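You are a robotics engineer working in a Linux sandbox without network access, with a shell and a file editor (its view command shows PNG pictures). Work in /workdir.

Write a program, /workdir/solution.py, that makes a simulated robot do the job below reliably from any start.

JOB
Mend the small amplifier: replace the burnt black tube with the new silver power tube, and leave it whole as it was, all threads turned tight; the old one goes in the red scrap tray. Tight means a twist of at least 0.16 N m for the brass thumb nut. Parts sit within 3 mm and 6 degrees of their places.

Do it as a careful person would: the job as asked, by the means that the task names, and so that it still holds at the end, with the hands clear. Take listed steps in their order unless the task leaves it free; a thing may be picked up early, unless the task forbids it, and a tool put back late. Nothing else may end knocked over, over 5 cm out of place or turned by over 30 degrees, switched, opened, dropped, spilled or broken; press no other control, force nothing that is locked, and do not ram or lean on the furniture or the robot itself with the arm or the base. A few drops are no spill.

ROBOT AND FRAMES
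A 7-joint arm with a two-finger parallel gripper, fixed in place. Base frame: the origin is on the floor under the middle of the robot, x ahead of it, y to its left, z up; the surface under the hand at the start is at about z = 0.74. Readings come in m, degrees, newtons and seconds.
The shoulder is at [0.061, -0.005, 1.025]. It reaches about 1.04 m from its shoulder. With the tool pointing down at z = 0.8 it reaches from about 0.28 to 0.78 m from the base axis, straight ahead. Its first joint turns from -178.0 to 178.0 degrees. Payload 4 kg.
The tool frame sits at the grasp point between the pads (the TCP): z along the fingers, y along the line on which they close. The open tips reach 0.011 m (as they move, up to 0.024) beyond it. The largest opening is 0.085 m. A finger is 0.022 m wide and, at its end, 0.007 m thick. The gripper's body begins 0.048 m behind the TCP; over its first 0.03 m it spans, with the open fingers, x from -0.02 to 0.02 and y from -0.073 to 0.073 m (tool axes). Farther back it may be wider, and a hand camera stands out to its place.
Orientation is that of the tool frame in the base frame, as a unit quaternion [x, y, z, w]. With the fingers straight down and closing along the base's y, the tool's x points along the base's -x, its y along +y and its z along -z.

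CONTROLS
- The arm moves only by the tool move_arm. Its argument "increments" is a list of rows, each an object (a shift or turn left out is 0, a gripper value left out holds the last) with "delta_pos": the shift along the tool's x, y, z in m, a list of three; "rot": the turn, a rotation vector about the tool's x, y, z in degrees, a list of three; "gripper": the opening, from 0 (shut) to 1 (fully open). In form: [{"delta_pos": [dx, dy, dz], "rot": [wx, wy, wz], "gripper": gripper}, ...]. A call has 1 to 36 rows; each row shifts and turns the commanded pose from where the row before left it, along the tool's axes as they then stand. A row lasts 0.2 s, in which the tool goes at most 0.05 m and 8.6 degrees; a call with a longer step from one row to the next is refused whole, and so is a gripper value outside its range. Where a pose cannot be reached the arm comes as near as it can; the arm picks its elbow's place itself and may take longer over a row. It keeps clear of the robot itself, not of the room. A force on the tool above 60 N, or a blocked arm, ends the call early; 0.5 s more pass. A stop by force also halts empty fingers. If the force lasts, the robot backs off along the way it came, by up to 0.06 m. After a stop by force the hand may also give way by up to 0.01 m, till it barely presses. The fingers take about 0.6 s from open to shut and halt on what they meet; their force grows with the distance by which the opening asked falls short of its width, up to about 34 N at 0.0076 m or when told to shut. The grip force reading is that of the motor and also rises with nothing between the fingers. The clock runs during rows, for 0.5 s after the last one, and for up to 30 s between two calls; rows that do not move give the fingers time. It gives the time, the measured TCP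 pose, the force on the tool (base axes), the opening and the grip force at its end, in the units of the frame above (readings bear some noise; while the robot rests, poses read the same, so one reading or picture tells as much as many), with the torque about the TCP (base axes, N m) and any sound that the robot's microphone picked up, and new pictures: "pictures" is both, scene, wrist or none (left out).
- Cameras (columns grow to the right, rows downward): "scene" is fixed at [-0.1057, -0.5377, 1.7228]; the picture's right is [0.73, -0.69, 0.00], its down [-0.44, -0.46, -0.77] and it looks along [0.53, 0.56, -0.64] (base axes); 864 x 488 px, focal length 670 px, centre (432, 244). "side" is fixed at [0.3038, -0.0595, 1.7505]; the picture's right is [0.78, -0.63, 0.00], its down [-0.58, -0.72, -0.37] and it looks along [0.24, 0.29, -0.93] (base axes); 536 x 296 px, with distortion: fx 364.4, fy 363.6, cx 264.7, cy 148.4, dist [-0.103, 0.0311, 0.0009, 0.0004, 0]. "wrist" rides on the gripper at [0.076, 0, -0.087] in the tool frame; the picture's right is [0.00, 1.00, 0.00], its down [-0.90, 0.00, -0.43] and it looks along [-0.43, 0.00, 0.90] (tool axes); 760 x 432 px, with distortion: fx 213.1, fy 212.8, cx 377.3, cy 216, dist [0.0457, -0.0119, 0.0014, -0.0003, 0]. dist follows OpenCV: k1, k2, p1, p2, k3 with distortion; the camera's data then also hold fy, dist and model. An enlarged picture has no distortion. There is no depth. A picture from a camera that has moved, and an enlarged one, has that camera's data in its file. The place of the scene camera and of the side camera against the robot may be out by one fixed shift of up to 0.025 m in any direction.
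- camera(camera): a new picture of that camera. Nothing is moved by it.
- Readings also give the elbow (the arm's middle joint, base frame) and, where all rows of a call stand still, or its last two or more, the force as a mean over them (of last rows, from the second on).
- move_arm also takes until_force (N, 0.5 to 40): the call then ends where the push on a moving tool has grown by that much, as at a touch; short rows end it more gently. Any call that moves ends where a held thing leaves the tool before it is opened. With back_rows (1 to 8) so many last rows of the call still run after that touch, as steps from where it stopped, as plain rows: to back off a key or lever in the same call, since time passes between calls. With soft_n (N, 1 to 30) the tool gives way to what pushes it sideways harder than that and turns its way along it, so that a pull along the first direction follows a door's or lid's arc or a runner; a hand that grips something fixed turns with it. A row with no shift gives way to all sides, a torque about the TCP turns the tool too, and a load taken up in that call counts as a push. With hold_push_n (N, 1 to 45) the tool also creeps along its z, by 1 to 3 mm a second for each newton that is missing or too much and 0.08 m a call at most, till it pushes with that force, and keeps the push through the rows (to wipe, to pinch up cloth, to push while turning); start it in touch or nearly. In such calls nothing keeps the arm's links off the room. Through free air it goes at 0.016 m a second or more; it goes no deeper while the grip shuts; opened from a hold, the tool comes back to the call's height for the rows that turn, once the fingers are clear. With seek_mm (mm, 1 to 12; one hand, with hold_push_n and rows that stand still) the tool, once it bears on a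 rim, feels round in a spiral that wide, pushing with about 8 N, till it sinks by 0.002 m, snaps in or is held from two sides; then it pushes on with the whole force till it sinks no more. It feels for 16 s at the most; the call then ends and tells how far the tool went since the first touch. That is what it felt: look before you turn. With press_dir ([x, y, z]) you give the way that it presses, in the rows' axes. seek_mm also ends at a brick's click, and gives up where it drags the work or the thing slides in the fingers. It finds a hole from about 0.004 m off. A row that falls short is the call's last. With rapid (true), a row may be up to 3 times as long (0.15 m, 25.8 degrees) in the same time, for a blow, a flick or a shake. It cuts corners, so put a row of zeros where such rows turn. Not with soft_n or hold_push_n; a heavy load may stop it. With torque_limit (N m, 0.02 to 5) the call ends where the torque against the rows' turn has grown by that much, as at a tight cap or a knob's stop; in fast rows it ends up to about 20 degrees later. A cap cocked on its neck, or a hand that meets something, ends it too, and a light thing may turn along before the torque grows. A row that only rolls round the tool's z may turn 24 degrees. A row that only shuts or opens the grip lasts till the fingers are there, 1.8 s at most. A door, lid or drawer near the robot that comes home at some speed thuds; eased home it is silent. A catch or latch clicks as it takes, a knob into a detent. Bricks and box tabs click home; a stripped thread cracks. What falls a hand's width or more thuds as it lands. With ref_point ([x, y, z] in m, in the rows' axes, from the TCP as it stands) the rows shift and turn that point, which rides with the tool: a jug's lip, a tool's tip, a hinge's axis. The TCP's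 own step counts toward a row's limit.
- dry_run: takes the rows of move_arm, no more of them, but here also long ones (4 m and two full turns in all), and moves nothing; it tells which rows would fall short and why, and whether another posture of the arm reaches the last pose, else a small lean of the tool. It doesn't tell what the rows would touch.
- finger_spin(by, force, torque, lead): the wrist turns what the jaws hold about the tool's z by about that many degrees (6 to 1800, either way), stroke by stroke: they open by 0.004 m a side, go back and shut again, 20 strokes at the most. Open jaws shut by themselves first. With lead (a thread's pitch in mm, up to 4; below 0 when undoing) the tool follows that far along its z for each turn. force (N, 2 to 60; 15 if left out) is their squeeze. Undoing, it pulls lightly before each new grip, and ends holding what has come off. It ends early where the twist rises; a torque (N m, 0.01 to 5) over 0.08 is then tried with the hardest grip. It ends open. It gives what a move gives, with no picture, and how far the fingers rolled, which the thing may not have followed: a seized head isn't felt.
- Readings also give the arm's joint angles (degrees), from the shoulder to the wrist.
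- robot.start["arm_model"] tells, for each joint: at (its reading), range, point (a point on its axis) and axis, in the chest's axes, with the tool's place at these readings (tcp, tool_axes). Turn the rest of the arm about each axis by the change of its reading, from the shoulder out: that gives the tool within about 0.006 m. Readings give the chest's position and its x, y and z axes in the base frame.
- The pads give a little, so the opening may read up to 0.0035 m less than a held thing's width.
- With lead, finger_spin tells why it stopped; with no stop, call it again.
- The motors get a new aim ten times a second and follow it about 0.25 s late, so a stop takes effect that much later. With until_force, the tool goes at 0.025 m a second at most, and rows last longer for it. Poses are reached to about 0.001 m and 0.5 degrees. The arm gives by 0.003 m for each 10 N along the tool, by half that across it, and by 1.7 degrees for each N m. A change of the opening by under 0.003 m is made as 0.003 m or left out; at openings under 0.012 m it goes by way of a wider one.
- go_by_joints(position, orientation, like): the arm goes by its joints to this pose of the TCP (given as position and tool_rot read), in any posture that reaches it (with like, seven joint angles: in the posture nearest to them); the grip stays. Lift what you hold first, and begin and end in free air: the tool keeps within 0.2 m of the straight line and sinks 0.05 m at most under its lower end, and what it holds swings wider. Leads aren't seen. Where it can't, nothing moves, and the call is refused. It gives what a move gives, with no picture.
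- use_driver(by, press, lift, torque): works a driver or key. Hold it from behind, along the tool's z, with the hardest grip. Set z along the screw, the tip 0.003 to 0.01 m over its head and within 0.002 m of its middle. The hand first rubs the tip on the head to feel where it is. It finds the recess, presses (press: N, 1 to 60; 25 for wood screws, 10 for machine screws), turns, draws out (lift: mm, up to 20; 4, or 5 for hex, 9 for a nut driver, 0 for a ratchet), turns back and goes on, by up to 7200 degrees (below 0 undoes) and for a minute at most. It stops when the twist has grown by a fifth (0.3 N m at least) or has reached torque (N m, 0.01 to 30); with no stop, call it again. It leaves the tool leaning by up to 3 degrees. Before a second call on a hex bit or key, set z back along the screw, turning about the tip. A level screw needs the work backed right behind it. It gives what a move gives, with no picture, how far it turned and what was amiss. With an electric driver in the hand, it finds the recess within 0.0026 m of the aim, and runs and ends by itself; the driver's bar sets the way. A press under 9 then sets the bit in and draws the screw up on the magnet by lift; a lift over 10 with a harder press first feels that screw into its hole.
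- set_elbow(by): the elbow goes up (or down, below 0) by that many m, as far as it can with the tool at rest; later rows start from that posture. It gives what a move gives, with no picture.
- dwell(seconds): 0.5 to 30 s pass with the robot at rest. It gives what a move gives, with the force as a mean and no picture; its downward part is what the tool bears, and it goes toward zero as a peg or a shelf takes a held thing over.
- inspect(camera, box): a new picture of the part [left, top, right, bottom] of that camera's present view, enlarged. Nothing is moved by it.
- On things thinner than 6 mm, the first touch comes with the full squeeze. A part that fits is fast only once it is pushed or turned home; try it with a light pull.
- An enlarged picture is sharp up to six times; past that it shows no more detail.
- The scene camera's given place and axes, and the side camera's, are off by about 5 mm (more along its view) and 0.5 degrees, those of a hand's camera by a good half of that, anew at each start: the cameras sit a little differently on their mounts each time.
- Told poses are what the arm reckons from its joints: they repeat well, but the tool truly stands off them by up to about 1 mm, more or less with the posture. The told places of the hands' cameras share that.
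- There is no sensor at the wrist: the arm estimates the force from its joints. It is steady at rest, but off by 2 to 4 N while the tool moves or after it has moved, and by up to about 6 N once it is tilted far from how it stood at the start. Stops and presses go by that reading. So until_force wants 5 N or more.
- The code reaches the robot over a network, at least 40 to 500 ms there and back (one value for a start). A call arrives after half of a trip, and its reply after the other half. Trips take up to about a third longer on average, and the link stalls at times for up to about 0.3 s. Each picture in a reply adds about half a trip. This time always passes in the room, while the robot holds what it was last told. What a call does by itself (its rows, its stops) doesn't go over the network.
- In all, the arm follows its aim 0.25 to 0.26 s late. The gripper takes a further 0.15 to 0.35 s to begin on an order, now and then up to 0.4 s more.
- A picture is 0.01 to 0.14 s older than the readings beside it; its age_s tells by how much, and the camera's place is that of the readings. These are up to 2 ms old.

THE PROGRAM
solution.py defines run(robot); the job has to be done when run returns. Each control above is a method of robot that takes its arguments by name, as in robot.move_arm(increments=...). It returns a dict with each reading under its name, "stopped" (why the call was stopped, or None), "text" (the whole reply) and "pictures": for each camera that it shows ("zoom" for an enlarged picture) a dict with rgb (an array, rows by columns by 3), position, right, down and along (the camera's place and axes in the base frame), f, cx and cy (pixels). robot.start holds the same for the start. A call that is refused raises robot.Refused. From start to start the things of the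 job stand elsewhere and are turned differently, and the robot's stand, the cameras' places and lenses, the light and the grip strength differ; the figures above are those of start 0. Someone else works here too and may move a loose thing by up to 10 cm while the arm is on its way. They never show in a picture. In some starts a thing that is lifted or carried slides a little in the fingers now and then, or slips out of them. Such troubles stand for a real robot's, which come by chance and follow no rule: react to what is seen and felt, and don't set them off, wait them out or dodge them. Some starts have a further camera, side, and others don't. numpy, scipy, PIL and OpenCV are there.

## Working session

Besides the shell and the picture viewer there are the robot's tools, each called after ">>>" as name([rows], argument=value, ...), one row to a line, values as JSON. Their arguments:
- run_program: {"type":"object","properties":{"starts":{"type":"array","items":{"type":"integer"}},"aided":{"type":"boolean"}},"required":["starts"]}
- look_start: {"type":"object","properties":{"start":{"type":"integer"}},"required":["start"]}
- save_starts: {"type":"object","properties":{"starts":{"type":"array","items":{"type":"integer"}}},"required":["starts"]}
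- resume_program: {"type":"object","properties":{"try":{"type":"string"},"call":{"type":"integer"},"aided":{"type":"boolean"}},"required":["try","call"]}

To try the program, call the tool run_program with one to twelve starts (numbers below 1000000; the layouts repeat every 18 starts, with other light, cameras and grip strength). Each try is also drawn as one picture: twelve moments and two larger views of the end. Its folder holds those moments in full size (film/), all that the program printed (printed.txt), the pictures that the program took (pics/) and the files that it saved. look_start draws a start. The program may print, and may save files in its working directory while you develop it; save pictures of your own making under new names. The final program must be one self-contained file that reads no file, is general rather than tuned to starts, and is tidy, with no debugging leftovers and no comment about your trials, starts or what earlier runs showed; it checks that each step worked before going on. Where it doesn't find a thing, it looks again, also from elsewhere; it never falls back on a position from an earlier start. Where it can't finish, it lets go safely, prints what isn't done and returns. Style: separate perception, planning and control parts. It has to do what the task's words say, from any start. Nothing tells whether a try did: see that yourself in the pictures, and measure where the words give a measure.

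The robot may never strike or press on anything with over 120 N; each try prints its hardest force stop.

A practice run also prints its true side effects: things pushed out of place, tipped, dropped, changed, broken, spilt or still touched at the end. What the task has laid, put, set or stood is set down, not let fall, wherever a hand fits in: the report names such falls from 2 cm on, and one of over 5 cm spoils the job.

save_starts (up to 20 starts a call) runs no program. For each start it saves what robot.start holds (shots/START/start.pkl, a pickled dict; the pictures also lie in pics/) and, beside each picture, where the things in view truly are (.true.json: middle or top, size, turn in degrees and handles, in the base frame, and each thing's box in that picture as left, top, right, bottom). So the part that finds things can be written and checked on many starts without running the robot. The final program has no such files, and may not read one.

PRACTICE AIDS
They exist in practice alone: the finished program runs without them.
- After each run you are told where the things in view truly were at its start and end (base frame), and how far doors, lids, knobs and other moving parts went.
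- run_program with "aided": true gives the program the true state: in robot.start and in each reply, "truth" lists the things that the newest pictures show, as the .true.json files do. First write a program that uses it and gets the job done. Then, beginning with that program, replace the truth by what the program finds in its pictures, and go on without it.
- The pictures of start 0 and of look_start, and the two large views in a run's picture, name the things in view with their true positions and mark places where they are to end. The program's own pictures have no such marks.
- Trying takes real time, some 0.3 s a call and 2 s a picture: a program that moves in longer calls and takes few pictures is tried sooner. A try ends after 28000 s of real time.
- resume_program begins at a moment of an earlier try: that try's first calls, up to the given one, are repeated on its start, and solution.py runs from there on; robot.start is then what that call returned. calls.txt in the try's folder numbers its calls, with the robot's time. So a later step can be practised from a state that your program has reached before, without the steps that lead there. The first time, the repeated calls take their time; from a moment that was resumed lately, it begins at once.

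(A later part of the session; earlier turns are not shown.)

View /workdir/tmp/a.png

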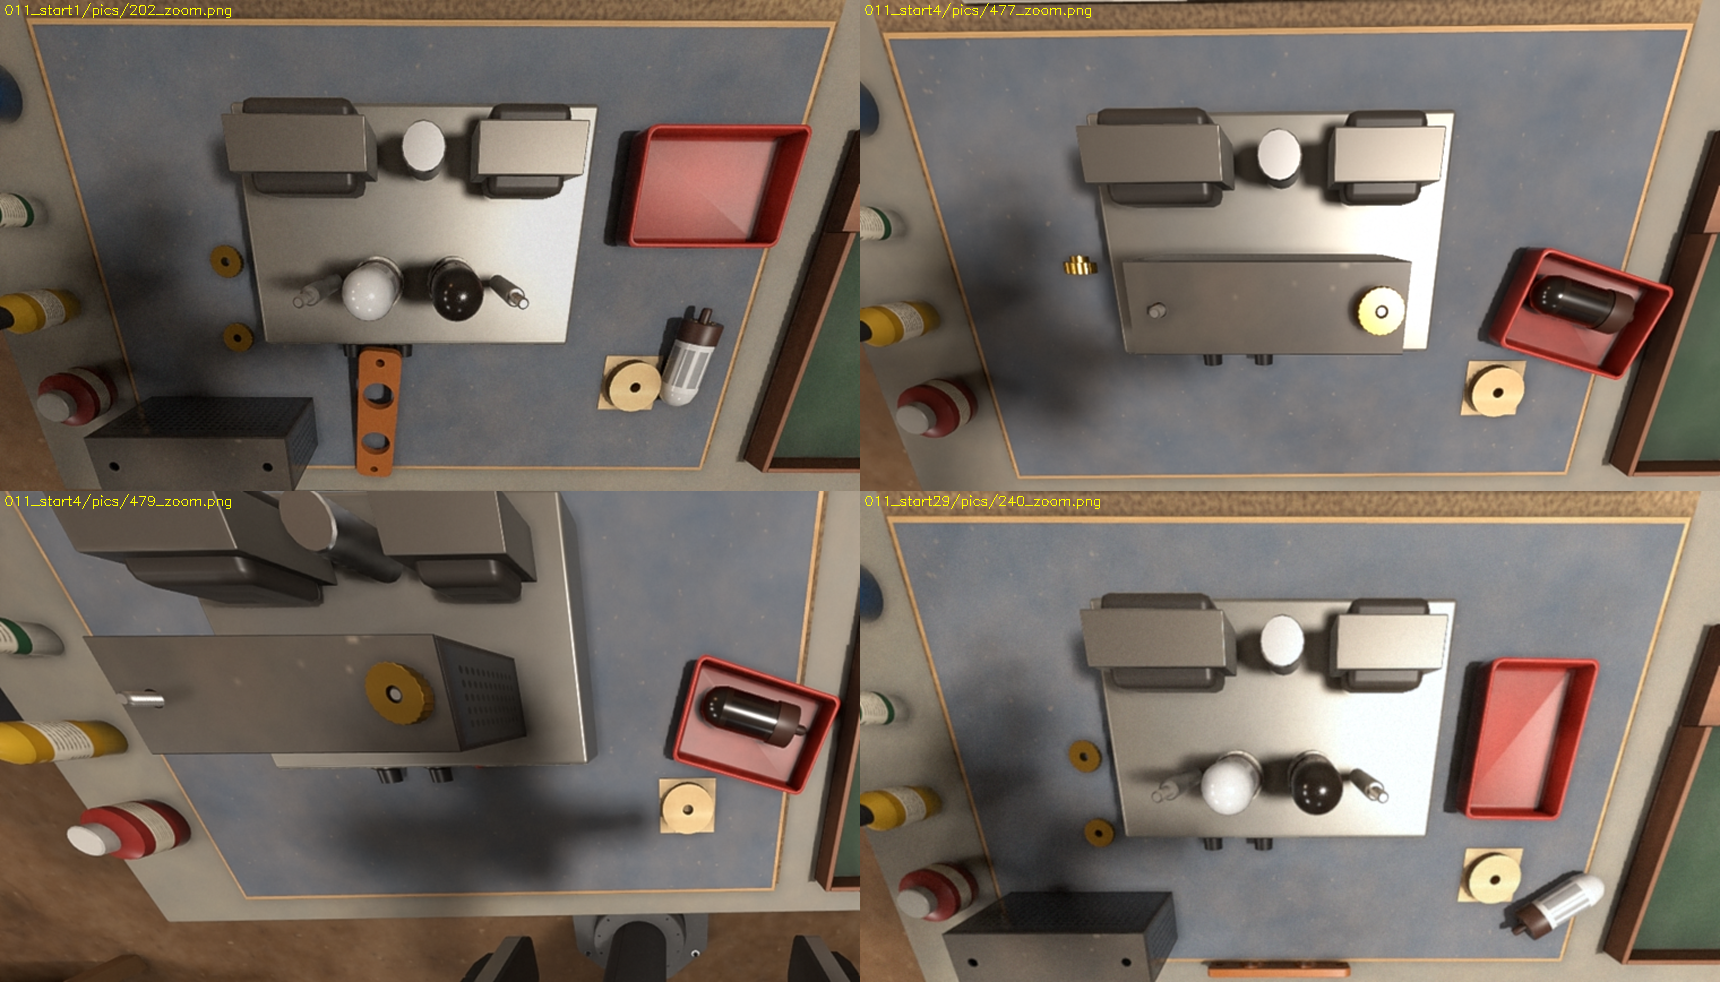

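```bash
cd /workdir && wc -l src/*.py && cat src/00_head.py src/10_shapes.py
```

```text
  142 src/00_head.py
  108 src/10_shapes.py
  238 src/20_vision.py
   70 src/25_sight.py
  271 src/30_planning.py
  115 src/40_control.py
  492 src/50_job.py
  117 src/90_dev.py
 1553 total
"""Replace the burnt tube of the small amplifier.

The nuts, the cage and the keeper bar come off and are set down on the board, the black tube goes
into the scrap tray, the silver one into its socket, and the rest goes back on in reverse order.

Lengths are in metres and angles in degrees. A pose is a 4 x 4 matrix. The amplifier's own frame
lies on the board under the middle of the cage: x to its back, y to its left, z up.
"""
import functools
import itertools

import cv2
import numpy as np
from scipy.optimize import least_squares
from scipy.spatial.transform import Rotation

# ======================================================================================
# Dimensions
# ======================================================================================

BOARD_LEVEL = 0.747                                 # the bench top and the board's thickness
BOARD_X, BOARD_Y = (-0.18, 0.16), (-0.28, 0.26)     # the board in the amplifier's frame
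CHASSIS_TOP, SOCKET_TOP, KEEPER_TOP, CAGE_TOP, STUD_TOP, NUT_TOP = 0.05, 0.064, 0.136, 0.142, 0.153, 0.154
STUD_Y, SOCKET_Y = 0.058, 0.026
PITCH, THREAD = 0.001, 0.0056                       # a nut's way per turn, and the least that it goes in all
SPIGOT, TUBE_LENGTH, TUBE_RADIUS = 0.012, 0.071, 0.016
TUBE_GRIP = 0.036                                   # where the glass is held, from the foot of the base
CAMERA = np.array([[0.0, -0.902, -0.432, 0.076],    # the hand camera in the tool frame
                   [1.0, 0.0, 0.0, 0.0],
                   [0.0, -0.432, 0.902, -0.087],
                   [0.0, 0.0, 0.0, 1.0]])
FULL_OPENING = 0.085
UP = np.array([0.0, 0.0, 1.0])


class Trouble(Exception):
    """A step did not work."""


# ======================================================================================
# Geometry
# ======================================================================================

def pose_of(position=(0, 0, 0), axes=np.eye(3)):
    pose = np.eye(4)
    pose[:3, :3], pose[:3, 3] = axes, position
    return pose


def frame(position=(0, 0, 0), yaw=0.0, pitch=0.0):
    return pose_of(position, Rotation.from_euler('ZY', [yaw, pitch], degrees=True).as_matrix())


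def motion(step):
    """The pose of a shift and a rotation vector; several steps give several poses."""
    step = np.asarray(step, float)
    poses = np.zeros(step.shape[:-1] + (4, 4))
    poses[..., :3, :3] = Rotation.from_rotvec(step[..., 3:], degrees=True).as_matrix()
    poses[..., :3, 3], poses[..., 3, 3] = step[..., :3], 1.0
    return poses


def step_between(start, end):
    """The shift and rotation vector, in the axes of start, that lead to end."""
    change = np.linalg.inv(start) @ end
    return np.r_[change[:3, 3], Rotation.from_matrix(change[:3, :3]).as_rotvec(degrees=True)]


def shifted(pose, offset):
    return pose_of(pose[:3, 3] + offset, pose[:3, :3])


def raised(pose, height):
    return shifted(pose, height * UP)


def carry(pose, points):
    """Points given in a pose's frame, seen from outside it."""
    return points @ np.swapaxes(pose[..., :3, :3], -1, -2) + pose[..., None, :3, 3]


def spot(pose, *point):
    return pose[:3, :3] @ point + pose[:3, 3]


def yaw_of(pose):
    return np.degrees(np.arctan2(pose[1, 0], pose[0, 0]))


def wrap(angle):
    return (angle + 180.0) % 360.0 - 180.0


def tool_pose(position, heading, lean=0.0):
    """The tool pointing down, its camera looking toward heading, its body leaning that way by lean."""
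    return frame(position, heading) @ frame(pitch=180.0 + lean)


def stance_of(pose):
    """The heading and the lean of a tool pose."""
    heading = np.degrees(np.arctan2(-pose[0, 1], pose[1, 1]))
    ahead = frame(yaw=heading)[:3, 0]
    return heading, np.degrees(np.arctan2(-pose[:3, 2] @ ahead, -pose[2, 2]))


def corners(low, high):
    return np.array(list(itertools.product(*zip(low, high))))


def prism(x_range, polygon, gap=None):
    """Points on a prism along x over a polygon in y and z: its corners, or all over it, gap apart."""
    polygon = np.array(polygon, float)
    if gap is None:
        return np.array([(x, *corner) for x in x_range for corner in polygon])
    rim = np.vstack([np.linspace(a, b, int(np.linalg.norm(b - a) / gap) + 1, endpoint=False)
                     for a, b in zip(polygon, np.roll(polygon, -1, axis=0))])
    middle = polygon.mean(axis=0)
    shares = np.arange(0, 1, 2 * gap / np.ptp(polygon, axis=0).min())[1:]
    ends = [(x, *point) for x in x_range for share in shares for point in middle + share * (rim[::2] - middle)]
    return np.array([(x, *point) for x in np.linspace(*x_range, int(np.ptp(x_range) / gap) + 2) for point in rim] + ends)


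def oblong(y_range, z_range):
    return [(y_range[0], z_range[0]), (y_range[1], z_range[0]), (y_range[1], z_range[1]), (y_range[0], z_range[1])]


def hand_parts(opening):
    """The hand as prisms in the tool frame: those that its camera sees, and those farther back."""
    swing = 0.0376 - (FULL_OPENING - opening) / 2
    y, z = opening / 2, np.sqrt(0.0571 ** 2 - swing ** 2) - 0.032     # the inner corner of a finger tip
    finger = [(0.011, oblong((y, y + 0.0075), (z - 0.0375, z))),
              (0.008, [(y + 0.0075, z - 0.008), (y + 0.014, z - 0.012), (y + 0.016, z - 0.03), (y + 0.0075, z - 0.03)]),
              (0.0135, [(y + 0.002, z - 0.03), (y + 0.016, z - 0.03), (y + 0.032, z - 0.047), (y + 0.03, z - 0.057), (y + 0.002, z - 0.05)]),
              (0.0195, [(y + 0.002, z - 0.04), (y + 0.013, z - 0.04), (0.022, -0.08), (0.007, -0.075)]),
              (0.0135, [(y + 0.02, z - 0.05), (y + 0.032, z - 0.047), (0.069, -0.065 - swing / 2), (0.045, -0.09), (0.03, -0.085)])]
    front = [((-half, half), np.array(polygon) * (side, 1)) for half, polygon in finger for side in (-1, 1)]
    front.append(((-0.03, 0.03), oblong((-0.038, 0.038), (-0.1, -0.057))))
    back = [((-0.042, 0.042), oblong((-0.042, 0.042), (-0.2, -0.09))), ((-0.045, 0.045), oblong((-0.06, 0.06), (-0.36, -0.2))),
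            ((0.06, 0.1), oblong((-0.016, 0.016), (-0.135, -0.08))), ((0.035, 0.085), oblong((-0.046, 0.046), (-0.175, -0.135))),
            ((-0.055, -0.035), oblong((-0.018, 0.018), (-0.125, -0.085)))]
    return front, back


# ======================================================================================
# Perception: what the parts look like
# ======================================================================================

def arc(radius, count, centre=(0, 0, 0), start=0.0, end=360.0):
    """Edge points along a level circle: rows of position and tangent."""
    angle = np.radians(start + (np.arange(count) + 0.5) * (end - start) / count)
    cos, sin, zero = np.cos(angle), np.sin(angle), np.zeros(count)
    return np.c_[np.c_[cos, sin, zero] * radius + centre, -sin, cos, zero]


def line(start, end, count):
    start, end = np.array(start, float), np.array(end, float)
    share = (np.arange(count)[:, None] + 0.5) / count
    return np.c_[start + share * (end - start), np.tile((end - start) / np.linalg.norm(end - start), (count, 1))]


def rectangle(length, width, gap, corner=0.0, centre=(0, 0, 0)):
    """Edge points, gap apart, along the straight parts of a level rectangle."""
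    x, y, sides = length / 2, width / 2, []
    for sign in (-1, 1):
        sides.append(line((corner - x, sign * y, 0), (x - corner, sign * y, 0), round(length / gap)))
        sides.append(line((sign * x, corner - y, 0), (sign * x, y - corner, 0), round(1.5 * width / gap)))
    return np.vstack(sides) + np.r_[centre, 0, 0, 0]


class Shape:
    """A part's edges and coloured patches in its own frame, whose origin is the middle of its top.

    rest is the origin's height over what the part lies on, period the turn after which it looks the
    same, bounds a box around it. A patch is a colour, points that have it and points that do not.
    """

    sure, sure_held = 0.6, 0.4

    def __init__(self, name, edges, rest, period, bounds, patches=()):
        self.name, self.edges, self.rest, self.period = name, np.vstack(edges), rest, period
        self.bounds, self.patches = bounds, patches

    def outline(self, eye):
        return self.edges

    def skin(self):
        x, y, z = zip(*self.bounds)
        return prism(x, oblong(y, z), 0.007)


class TubeShape(Shape):
    """A tube: x runs from the foot of the base toward the dome. Its outline depends on the view."""

    def __init__(self, name):
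        dome = np.radians(np.linspace(10, 86, 14))
        along = np.r_[np.linspace(-0.008, -0.004, 5), np.linspace(0.002, 0.015, 9), np.linspace(0.021, 0.051, 11)]
        self.along = np.r_[along, 0.053 + 0.018 * np.sin(dome)]
        self.radius = np.r_[[0.004] * 5, [0.016] * 9, [0.015] * 11, 0.015 * np.cos(dome)]
        self.slope = np.r_[np.zeros(25), -0.015 / 0.018 * np.tan(dome)]
        base = np.array([(x, y, 0.012) for x in (0.004, 0.008, 0.013) for y in (-0.009, -0.003, 0.003, 0.009)])
        around = np.array([(x, y, 0) for x in (0.004, 0.012) for y in (-0.024, 0.024)])
        glass = np.vstack([base + (0.02, 0, 0), base + (0.045, 0, 0)])
        super().__init__(name, [np.zeros((0, 6))], TUBE_RADIUS, 360, ((-SPIGOT, -0.016, -0.016), (TUBE_LENGTH, 0.016, 0.016)),
                         [('brown', base, around), ('brown', base, glass)])

    def skin(self):
        profile = [(-SPIGOT, 0.004), (0.0, TUBE_RADIUS), *zip(self.along, self.radius)]
        return np.vstack([arc(radius, 16, (0, 0, x))[:, [2, 0, 1]] for x, radius in profile])

    def outline(self, eye):
        toward = np.arctan2(eye[2], eye[1])
        grazing = (self.radius - self.slope * (self.along - eye[0])) / np.hypot(eye[1], eye[2])
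        seen, edges = np.abs(grazing) < 1, []
        for sign in (-1, 1):
            angle = toward + sign * np.arccos(grazing[seen])
            ring = np.c_[np.cos(angle), np.sin(angle)]
            points = np.c_[self.along[seen], ring * self.radius[seen, None]]
            tangents = np.cross(np.c_[-self.slope[seen], ring], points - eye)
            edges.append(np.c_[points, tangents / np.linalg.norm(tangents, axis=1)[:, None]])
        for x in (0.0, 0.017):
            rim = arc(TUBE_RADIUS, 14, (0, 0, x), np.degrees(toward) - 70, np.degrees(toward) + 70)
            edges.append(rim[:, [2, 0, 1, 5, 3, 4]])
        return np.vstack(edges)


def holes(radius, count, x, z=0.0):
    return np.vstack([arc(radius, count, (sign * x, 0, z)) for sign in (-1, 1)])


NUT = Shape('nut', [arc(0.0117, 32), arc(0.0035, 16)], 0.012, 0, ((-0.012, -0.012, -0.012), (0.012, 0.012, 0)),
            [('brass', arc(0.008, 16)[:, :3], arc(0.019, 16)[:, :3])])
CAGE = Shape('cage', [rectangle(0.148, 0.048, 0.005), holes(0.004, 14, STUD_Y)], 0.092, 180,
             ((-0.074, -0.024, -0.092), (0.074, 0.024, 0)))
KEEPER = Shape('keeper bar', [rectangle(0.136, 0.034, 0.005, 0.008), holes(0.00375, 14, STUD_Y), holes(0.01325, 20, SOCKET_Y)],
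               0.008, 180, ((-0.068, -0.017, -0.008), (0.068, 0.017, 0)),
               [('orange', rectangle(0.125, 0.026, 0.008)[:, :3], rectangle(0.15, 0.05, 0.008)[:, :3])])
TRAY = Shape('scrap tray', [rectangle(0.11, 0.075, 0.005, 0.006)], 0.03, 180, ((-0.055, -0.0375, -0.03), (0.055, 0.0375, 0)),
             [('red', rectangle(0.1, 0.065, 0.008)[:, :3], rectangle(0.125, 0.09, 0.008)[:, :3])])
STAND = Shape('tube stand', [arc(0.022, 36), arc(0.0045, 12)], 0.014, 0, ((-0.025, -0.025, -0.014), (0.025, 0.025, 0)),
              [('wood', arc(0.014, 16)[:, :3], arc(0.04, 16)[:, :3])])
SOCKET = Shape('socket', [arc(0.0175, 36), arc(0.0045, 20)], 0.014, 0, ((-0.017, -0.017, -0.014), (0.017, 0.017, 0)))
TUBE = TubeShape('tube')
STUD = Shape('stud', [arc(0.0022, 20), arc(0.003, 20, (0, 0, -0.0008))], 0.0, 0, None)
LID = Shape('cage with its nuts', [rectangle(0.048, 0.148, 0.005, 0.0, (0, 0, CAGE_TOP - NUT_TOP))]
            + [arc(0.0117, 28, (0, y, 0)) for y in (-STUD_Y, STUD_Y)], NUT_TOP, 180, None,
            [('brass', arc(0.008, 12, (0, y, 0))[:, :3], arc(0.022, 12, (0, y, 0))[:, :3]) for y in (-STUD_Y, STUD_Y)])

# Colours as hue and least saturation in the plane of log(red / green) and log(green / blue).
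COLOURS = {'red': (8, 0.5), 'brown': (18, 0.25), 'orange': (45, 0.5), 'brass': (76, 0.5), 'wood': (66, 0.3)}
```

```bash
cd /workdir && cat src/20_vision.py src/25_sight.py
```

```text
# ======================================================================================
# Perception: finding shapes in pictures
# ======================================================================================

def edge_field(image, blur=1.0):
    """Per pixel the edge's direction as a doubled-angle vector, of length near 1 on a clear edge."""
    level = cv2.GaussianBlur(np.log(image + 15.0), (0, 0), blur)
    level += 1.5 * (level - level.mean(axis=2, keepdims=True))
    gx, gy = cv2.Sobel(level, -1, 1, 0), cv2.Sobel(level, -1, 0, 1)
    xx, yy, xy = (gx * gx).sum(axis=2), (gy * gy).sum(axis=2), (gx * gy).sum(axis=2)
    floor = 4.0 * np.median(xx + yy) + 0.02
    return np.dstack([xx - yy, 2 * xy]) / (xx + yy + floor)[..., None]


def colour_map(image, colour):
    """Per pixel how much it has a colour, from 0 to 1."""
    level = np.log(cv2.GaussianBlur(image, (0, 0), 1.0) + 6.0)
    a, b = level[..., 0] - level[..., 1], level[..., 1] - level[..., 2]
    hue, saturation = COLOURS[colour]
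    off = wrap(np.degrees(np.arctan2(b, a)) - hue)
    return np.exp(-(off / 22.0) ** 4) * np.clip(2.0 * np.hypot(a, b) / saturation - 1.0, 0, 1)


class Picture:
    """A picture with its camera. For the hand camera, mount corrects the told pose."""

    def __init__(self, data, mount=np.eye(4), opening=None):
        self.image = np.asarray(data['rgb'], np.float32)
        axes = Rotation.from_matrix(np.array([data['right'], data['down'], data['along']]).T).as_matrix()
        self.told = pose_of(data['position'], axes)
        self.pose = self.told @ mount
        self.focal = np.array([data['f'], data.get('fy', data['f'])])
        self.centre = np.array([data['cx'], data['cy']])
        self.dist = data.get('dist')
        self.size = np.array(self.image.shape[1::-1])
        self.clear = np.zeros(self.image.shape[:2], np.uint8)
        self.clear[3:-3, 3:-3] = 1
        self.cache = {}
        if opening is not None:
            tool = self.told @ np.linalg.inv(CAMERA)
            for part in hand_parts(opening)[0]:
                self.hide(carry(tool, prism(*part)))

    def hide(self, points):
        """Leave out what lies behind the hull of some points."""
        cv2.fillConvexPoly(self.clear, cv2.convexHull(self.project(points).round().astype(np.int32)), 0)

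    def project(self, points, pose=None):
        pose = self.pose if pose is None else pose
        local = (points - pose[:3, 3]) @ pose[:3, :3]
        flat = np.clip(local[..., :2] / np.maximum(local[..., 2:], 1e-3), -20, 20)
        if self.dist is not None:
            k1, k2, p1, p2, k3 = self.dist
            x, y = flat[..., 0], flat[..., 1]
            r2 = np.minimum(x * x + y * y, 4.5)
            gain = 1 + r2 * (k1 + r2 * (k2 + r2 * k3))
            flat = np.stack([x * gain + 2 * p1 * x * y + p2 * (r2 + 2 * x * x),
                             y * gain + p1 * (r2 + 2 * y * y) + 2 * p2 * x * y], -1)
        return flat * self.focal + self.centre

    def scale(self, point):
        """Pixels per metre at a point."""
        return self.focal[0] / max((point - self.pose[:3, 3]) @ self.pose[:3, 2], 1e-3)

    def sample(self, layer, pixels):
        """The values of a layer at pixels, and whether these are in plain view."""
        at = np.clip(np.rint(pixels), 0, self.size - 1).astype(int)
        return layer[at[..., 1], at[..., 0]], self.clear[at[..., 1], at[..., 0]] > 0

    def layer(self, kind, spread=0.0):
        """The edge field or a colour map, made once."""
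        key = kind, round(spread)
        if key not in self.cache:
            if kind == 'edges':
                self.cache[key] = edge_field(self.image, 1.0 + 0.7 * key[1])
            else:
                self.cache[key] = colour_map(self.image, kind)
        return self.cache[key]

    def outline(self, shape, pose):
        return shape.outline(spot(np.linalg.inv(pose), *self.pose[:3, 3]))

    def trace(self, edges, poses):
        """Pixels and unit normals of edge points."""
        pixels = self.project(carry(poses, edges[:, :3]))
        along = self.project(carry(poses, edges[:, :3] + 1e-4 * edges[:, 3:])) - pixels
        along /= np.linalg.norm(along, axis=-1, keepdims=True) + 1e-12
        return pixels, along[..., ::-1] * (-1, 1)

    def top_view(self, middle, reach, cell):
        """The level plane through middle as a square picture (columns along x, rows along y)."""
        steps = np.arange(-round(reach / cell), round(reach / cell) + 1) * cell
        points = np.stack(np.broadcast_arrays(steps[None, :], steps[:, None], 0.0), -1) + middle
        pixels = self.project(points).astype(np.float32)
        image = cv2.GaussianBlur(self.image, (0, 0), max(0.4 * cell * self.scale(middle), 0.3))
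        return (cv2.remap(image, pixels, None, cv2.INTER_LINEAR, borderMode=cv2.BORDER_REPLICATE),
                cv2.remap(self.clear, pixels, None, cv2.INTER_NEAREST).astype(np.float32), points)


def likeness(picture, shape, poses, spread=0.0):
    """How well a shape shows at each of some similar poses: about 1 for clear edges all round."""
    pixels, normals = picture.trace(picture.outline(shape, poses[len(poses) // 2]), poses)
    field, seen = picture.sample(picture.layer('edges', spread), pixels)
    nx, ny = normals[..., 0], normals[..., 1]
    support = seen * (field[..., 0] * (nx * nx - ny * ny) + field[..., 1] * 2 * nx * ny)
    score = support.sum(-1) / np.maximum(seen.sum(-1), 0.6 * seen.shape[-1])
    for colour, *places in shape.patches:
        for sign, points in zip((1, -1), places):
            values, seen = picture.sample(picture.layer(colour), picture.project(carry(poses, points)))
            score += sign * 0.5 / len(shape.patches) * (values * seen).sum(-1) / np.maximum(seen.sum(-1), 1)
    return score


def sweep(picture, shape, pose, spans, gap):
    """The best pose on a grid around a guess; spans are its half widths, gap its step as a length."""
    lever = np.abs(picture.outline(shape, pose)[:, :3]).max()
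    gaps = [gap] * 3 + [np.degrees(gap / lever)] * 3
    grids = [np.linspace(-span, span, 2 * int(np.ceil(span / step)) + 1) for span, step in zip(spans, gaps)]
    poses = pose @ motion(np.stack(np.meshgrid(*grids, indexing='ij'), -1).reshape(-1, 6))
    spread = min(0.6 * gap * picture.scale(pose[:3, 3]), 5.0)
    chunks = np.array_split(poses, len(poses) // 2000 + 1)
    return poses[np.concatenate([likeness(picture, shape, chunk, spread) for chunk in chunks]).argmax()]


def scan(picture, shape, middle, reach, cell=0.0015, count=3):
    """The likeliest poses of a shape that lies level anywhere within reach of middle."""
    eye = picture.pose[:3, 3] - middle

    def flattened(points, turn):
        points = carry(turn, points)
        return eye[:2] + (points[:, :2] - eye[:2]) * (eye[2] / (eye[2] - points[:, 2:]))

    stencils = []
    colours = sorted({patch[0] for patch in shape.patches})
    for yaw in np.arange(0, shape.period or 1, 5):
        turn = frame(yaw=yaw)
        edges = shape.outline(eye @ turn[:3, :3])
        at = flattened(edges[:, :3], turn)
        along = flattened(edges[:, :3] + 1e-4 * edges[:, 3:], turn) - at
        angle = 2 * np.arctan2(along[:, 1], along[:, 0])
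        marks = [(at, 0, -np.cos(angle)), (at, 1, -np.sin(angle))]
        for colour, *places in shape.patches:
            marks += [(flattened(points, turn), 2 + colours.index(colour), sign * 0.5 / len(shape.patches))
                      for sign, points in zip((1, -1), places)]
        stencils.append((yaw, marks))
    half = int(max(np.abs(mark[0]).max() for _, marks in stencils for mark in marks) / cell) + 1
    image, clear, points = picture.top_view(middle, reach + half * cell, cell)
    layers = np.dstack([edge_field(image)] + [colour_map(image, colour) for colour in colours]) * clear[..., None]
    scores = []
    for _, marks in stencils:
        kernel = np.zeros((2 * half + 1, 2 * half + 1, layers.shape[2]), np.float32)
        for at, channel, weight in marks:
            columns, rows = np.rint(at / cell).astype(int).T + half
            np.add.at(kernel[..., channel], (rows, columns), weight / len(at))
        scores.append(cv2.matchTemplate(layers, kernel, cv2.TM_CCORR))
    best, which, poses = np.max(scores, axis=0), np.argmax(scores, axis=0), []
    for _ in range(count):
        row, column = np.unravel_index(best.argmax(), best.shape)
        poses.append(frame(points[row + half, column + half], stencils[which[row, column]][0]))
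        cv2.circle(best, (int(column), int(row)), int(0.012 / cell), -1, -1)
    return poses


def nearest_edges(picture, pixels, normals, window):
    """For each pixel the distance along its normal to the likeliest edge, and a weight for it."""
    offsets = np.arange(-window - 1.5, window + 1.51, 0.5)
    sideways = normals[:, None, None, ::-1] * (-1, 1) * np.array([-1.5, 0, 1.5])[:, None]
    at = pixels[:, None, None] + offsets[:, None, None] * normals[:, None, None] + sideways
    at = at.reshape(len(pixels), -1, 2).astype(np.float32)
    profile = cv2.remap(picture.image, at, None, cv2.INTER_LINEAR, borderMode=cv2.BORDER_REPLICATE)
    profile = profile.reshape(len(pixels), len(offsets), 3, 3).mean(axis=2)
    change = profile[:, 4:] + profile[:, 3:-1] - profile[:, 1:-3] - profile[:, :-4]
    change = np.linalg.norm(change + 1.5 * (change - change.mean(axis=2, keepdims=True)), axis=2)
    contrast = change / (profile[:, 2:-2].mean(axis=2) + 30.0)
    peaks = (change[:, 1:-1] >= change[:, :-2]) & (change[:, 1:-1] >= change[:, 2:])
    clarity = contrast[:, 1:-1] / (contrast[:, 1:-1] + 0.4)
    best = (peaks * clarity * np.exp(-(offsets[3:-3] / window) ** 2)).argmax(axis=1)
    rows = np.arange(len(pixels))
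    before, peak, after = (change[rows, best + k] for k in range(3))
    offset = offsets[3:-3][best] + 0.25 * (before - after) / np.minimum(before - 2 * peak + after, -1e-6)
    return np.clip(offset, -window, window), (peaks * clarity)[rows, best] * picture.sample(picture.clear, pixels)[1]


def refine(picture, shape, pose, freedom, slack=0.0015):
    """Draw a shape's outline onto the picture's edges; freedom is how far each coordinate may stray."""
    freedom = np.array(freedom, float)
    free, step = np.flatnonzero(freedom), np.zeros(6)
    probes = np.diag([1e-4] * 3 + [0.1] * 3)[free]
    widest = np.clip(slack * picture.scale(pose[:3, 3]), 3.0, 14.0)
    for window in np.geomspace(widest, 2.0, 7):
        current = pose @ motion(step)
        edges = picture.outline(shape, current)
        pixels, normals = picture.trace(edges, current)
        offsets, weights = nearest_edges(picture, pixels, normals, window)
        moved = picture.project(carry(pose @ motion(step + probes), edges[:, :3]))
        slopes = ((moved - pixels) * normals).sum(-1).T / probes.sum(axis=1) * freedom[free]
        change = np.zeros(len(free))
        for _ in range(4):
            trust = weights / (1 + ((offsets - slopes @ change) / (0.35 * window)) ** 2)
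            change = np.linalg.solve(slopes.T @ (trust[:, None] * slopes) + np.eye(len(free)),
                                     slopes.T @ (trust * offsets) - step[free] / freedom[free])
        step[free] += change * freedom[free]
    return pose @ motion(step)


def rate(picture, shape, pose):
    return float(likeness(picture, shape, pose[None])[0])


def find_board(pictures):
    """The amplifier's frame, roughly, from the blue board with its paler surround; and how sure that is."""
    cell, middle = 0.006, np.array([0.45, 0.0, BOARD_LEVEL])
    blue, seen = 0.0, 0.0
    for picture in pictures:
        image, clear, points = picture.top_view(middle, 1.1, cell)
        level = np.log(image + 6.0)
        tint = level[..., 2] - level[..., 0]
        weight = clear * (image.mean(axis=2) > 45) * (np.abs(level[..., 0] - level[..., 1]) < 0.25)
        tint -= np.percentile(tint[weight > 0], 70) if weight.any() else 0.0
        blue, seen = blue + weight * np.clip(tint / 0.12 + 0.7, -1, 1) - 0.5 * (clear - weight), seen + clear
    blue = (blue / np.maximum(seen, 1)).astype(np.float32)
    half = int(0.4 / cell)
    steps = np.arange(-half, half + 1) * cell
    grid = np.stack(np.broadcast_arrays(steps[None, :], steps[:, None], 0.0), -1)
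    centres = points[half:-half, half:-half]
    best = (-1.0, None)
    for yaw in np.arange(-120, 121, 3):
        x, y, _ = np.moveaxis(grid @ frame(yaw=yaw)[:3, :3], -1, 0)
        outside = np.maximum(np.abs(x - np.mean(BOARD_X)) - np.ptp(BOARD_X) / 2, np.abs(y - np.mean(BOARD_Y)) - np.ptp(BOARD_Y) / 2)
        inner, outer = (outside < 0) & ((x < -0.06) | (np.abs(y) > 0.12)), (outside > 0) & (outside < 0.04)
        score = cv2.matchTemplate(blue, (inner / inner.sum() - outer / outer.sum()).astype(np.float32), cv2.TM_CCORR)
        score[centres @ frame(yaw=yaw)[:3, 0] < 0.25] = -1
        at = np.unravel_index(score.argmax(), score.shape)
        if score[at] > best[0]:
            best = (float(score[at]), frame(centres[at], yaw))
    return best[1], best[0]


LYING = (0.01, 0.01, 0, 0, 0, 5)             # how far a fit may stray: a thing that lies level,
HELD = (0.002, 0.001, 0, 0, 0, 1.0)          # one that has kept its place in the fingers,
SLID = (0.005, 0.001, 0.005, 0.5, 8, 1)      # and one that has slid between them
SURE = 0.5                                   # the likeness from which a shape counts as found


def best_fit(picture, shape, guesses, freedom, slack=0.002):
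    """The best of the fits from several guesses, and its likeness."""
    if not shape.period:
        freedom = (*freedom[:5], 0)
    fits = [refine(picture, shape, guess, freedom, slack) for guess in guesses]
    return max(((fit, rate(picture, shape, fit)) for fit in fits), key=lambda found: found[1])


def find_near(picture, shape, pose, reach=0.008, freedom=LYING):
    """A shape close to where it is expected."""
    spans = (reach, reach, 0, 0, 0, 600 * reach if shape.period else 0)
    return best_fit(picture, shape, [sweep(picture, shape, pose, spans, max(reach / 8, 0.0005))], freedom)


def find_around(picture, shape, middles, reach, allowed=lambda pose: True):
    """A shape lying level around any of some points; None if there is no place for it."""
    guesses = [pose for middle in middles for pose in scan(picture, shape, middle, reach) if allowed(pose)]
    return best_fit(picture, shape, guesses, LYING, 0.003) if guesses else (None, 0.0)


def find_in_fingers(picture, shape, pose):
    """A held shape: where it was if that fits about as well, else wherever it has slid between the pads."""
    kept, kept_score = best_fit(picture, shape, [pose], HELD)
    guesses = [kept, sweep(picture, shape, pose, (0.014, 0, 0.014, 0, 24, 0), 0.0015)]
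    fits = [(kept, kept_score)] + [best_fit(picture, shape, [guess], SLID) for guess in guesses]

    def merit(fit):
        way = np.linalg.norm(carry(fit[0], shape.skin()) - carry(kept, shape.skin()), axis=1).mean()
        return fit[1] - (0.08 + 12 * way if way else 0.0)

    return max(fits, key=merit)


def calibrate(sightings, amplifier):
    """The hand camera's mounting error and the amplifier's frame, from nuts seen in many pictures.

    A sighting is a picture, a nut's place in the amplifier's frame and the pixel of its middle.
    """
    spread = np.array([0.003] * 3 + [0.4] * 3 + [0.05, 0.05, 0.001, 10.0])

    def unpack(values):
        values = values * spread
        return motion(values[:6]), amplifier @ frame(values[6:9], values[9])

    def misses(values):
        mount, pose = unpack(values)
        return np.array([(picture.project(spot(pose, *place), picture.told @ mount) - pixel) / picture.scale(spot(pose, *place))
                         for picture, place, pixel in sightings])

    def costs(values):
        return np.r_[misses(values).ravel() / 0.0003, values]

    values = least_squares(costs, np.zeros(10), loss='soft_l1', f_scale=2.0, diff_step=1e-4).x
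    return (*unpack(values), float(np.median(np.linalg.norm(misses(values), axis=1))))


def glass_brightness(picture, tube):
    """How bright the glass of a tube looks."""
    toward = spot(np.linalg.inv(tube), *picture.pose[:3, 3])
    angle = np.degrees(np.arctan2(toward[2], toward[1]))
    points = np.vstack([arc(0.013, 7, (0, 0, x), angle - 40, angle + 40)[:, [2, 0, 1]] for x in np.linspace(0.025, 0.06, 8)])
    return float(np.median(picture.sample(picture.image, picture.project(carry(tube, points)))[0]))
```

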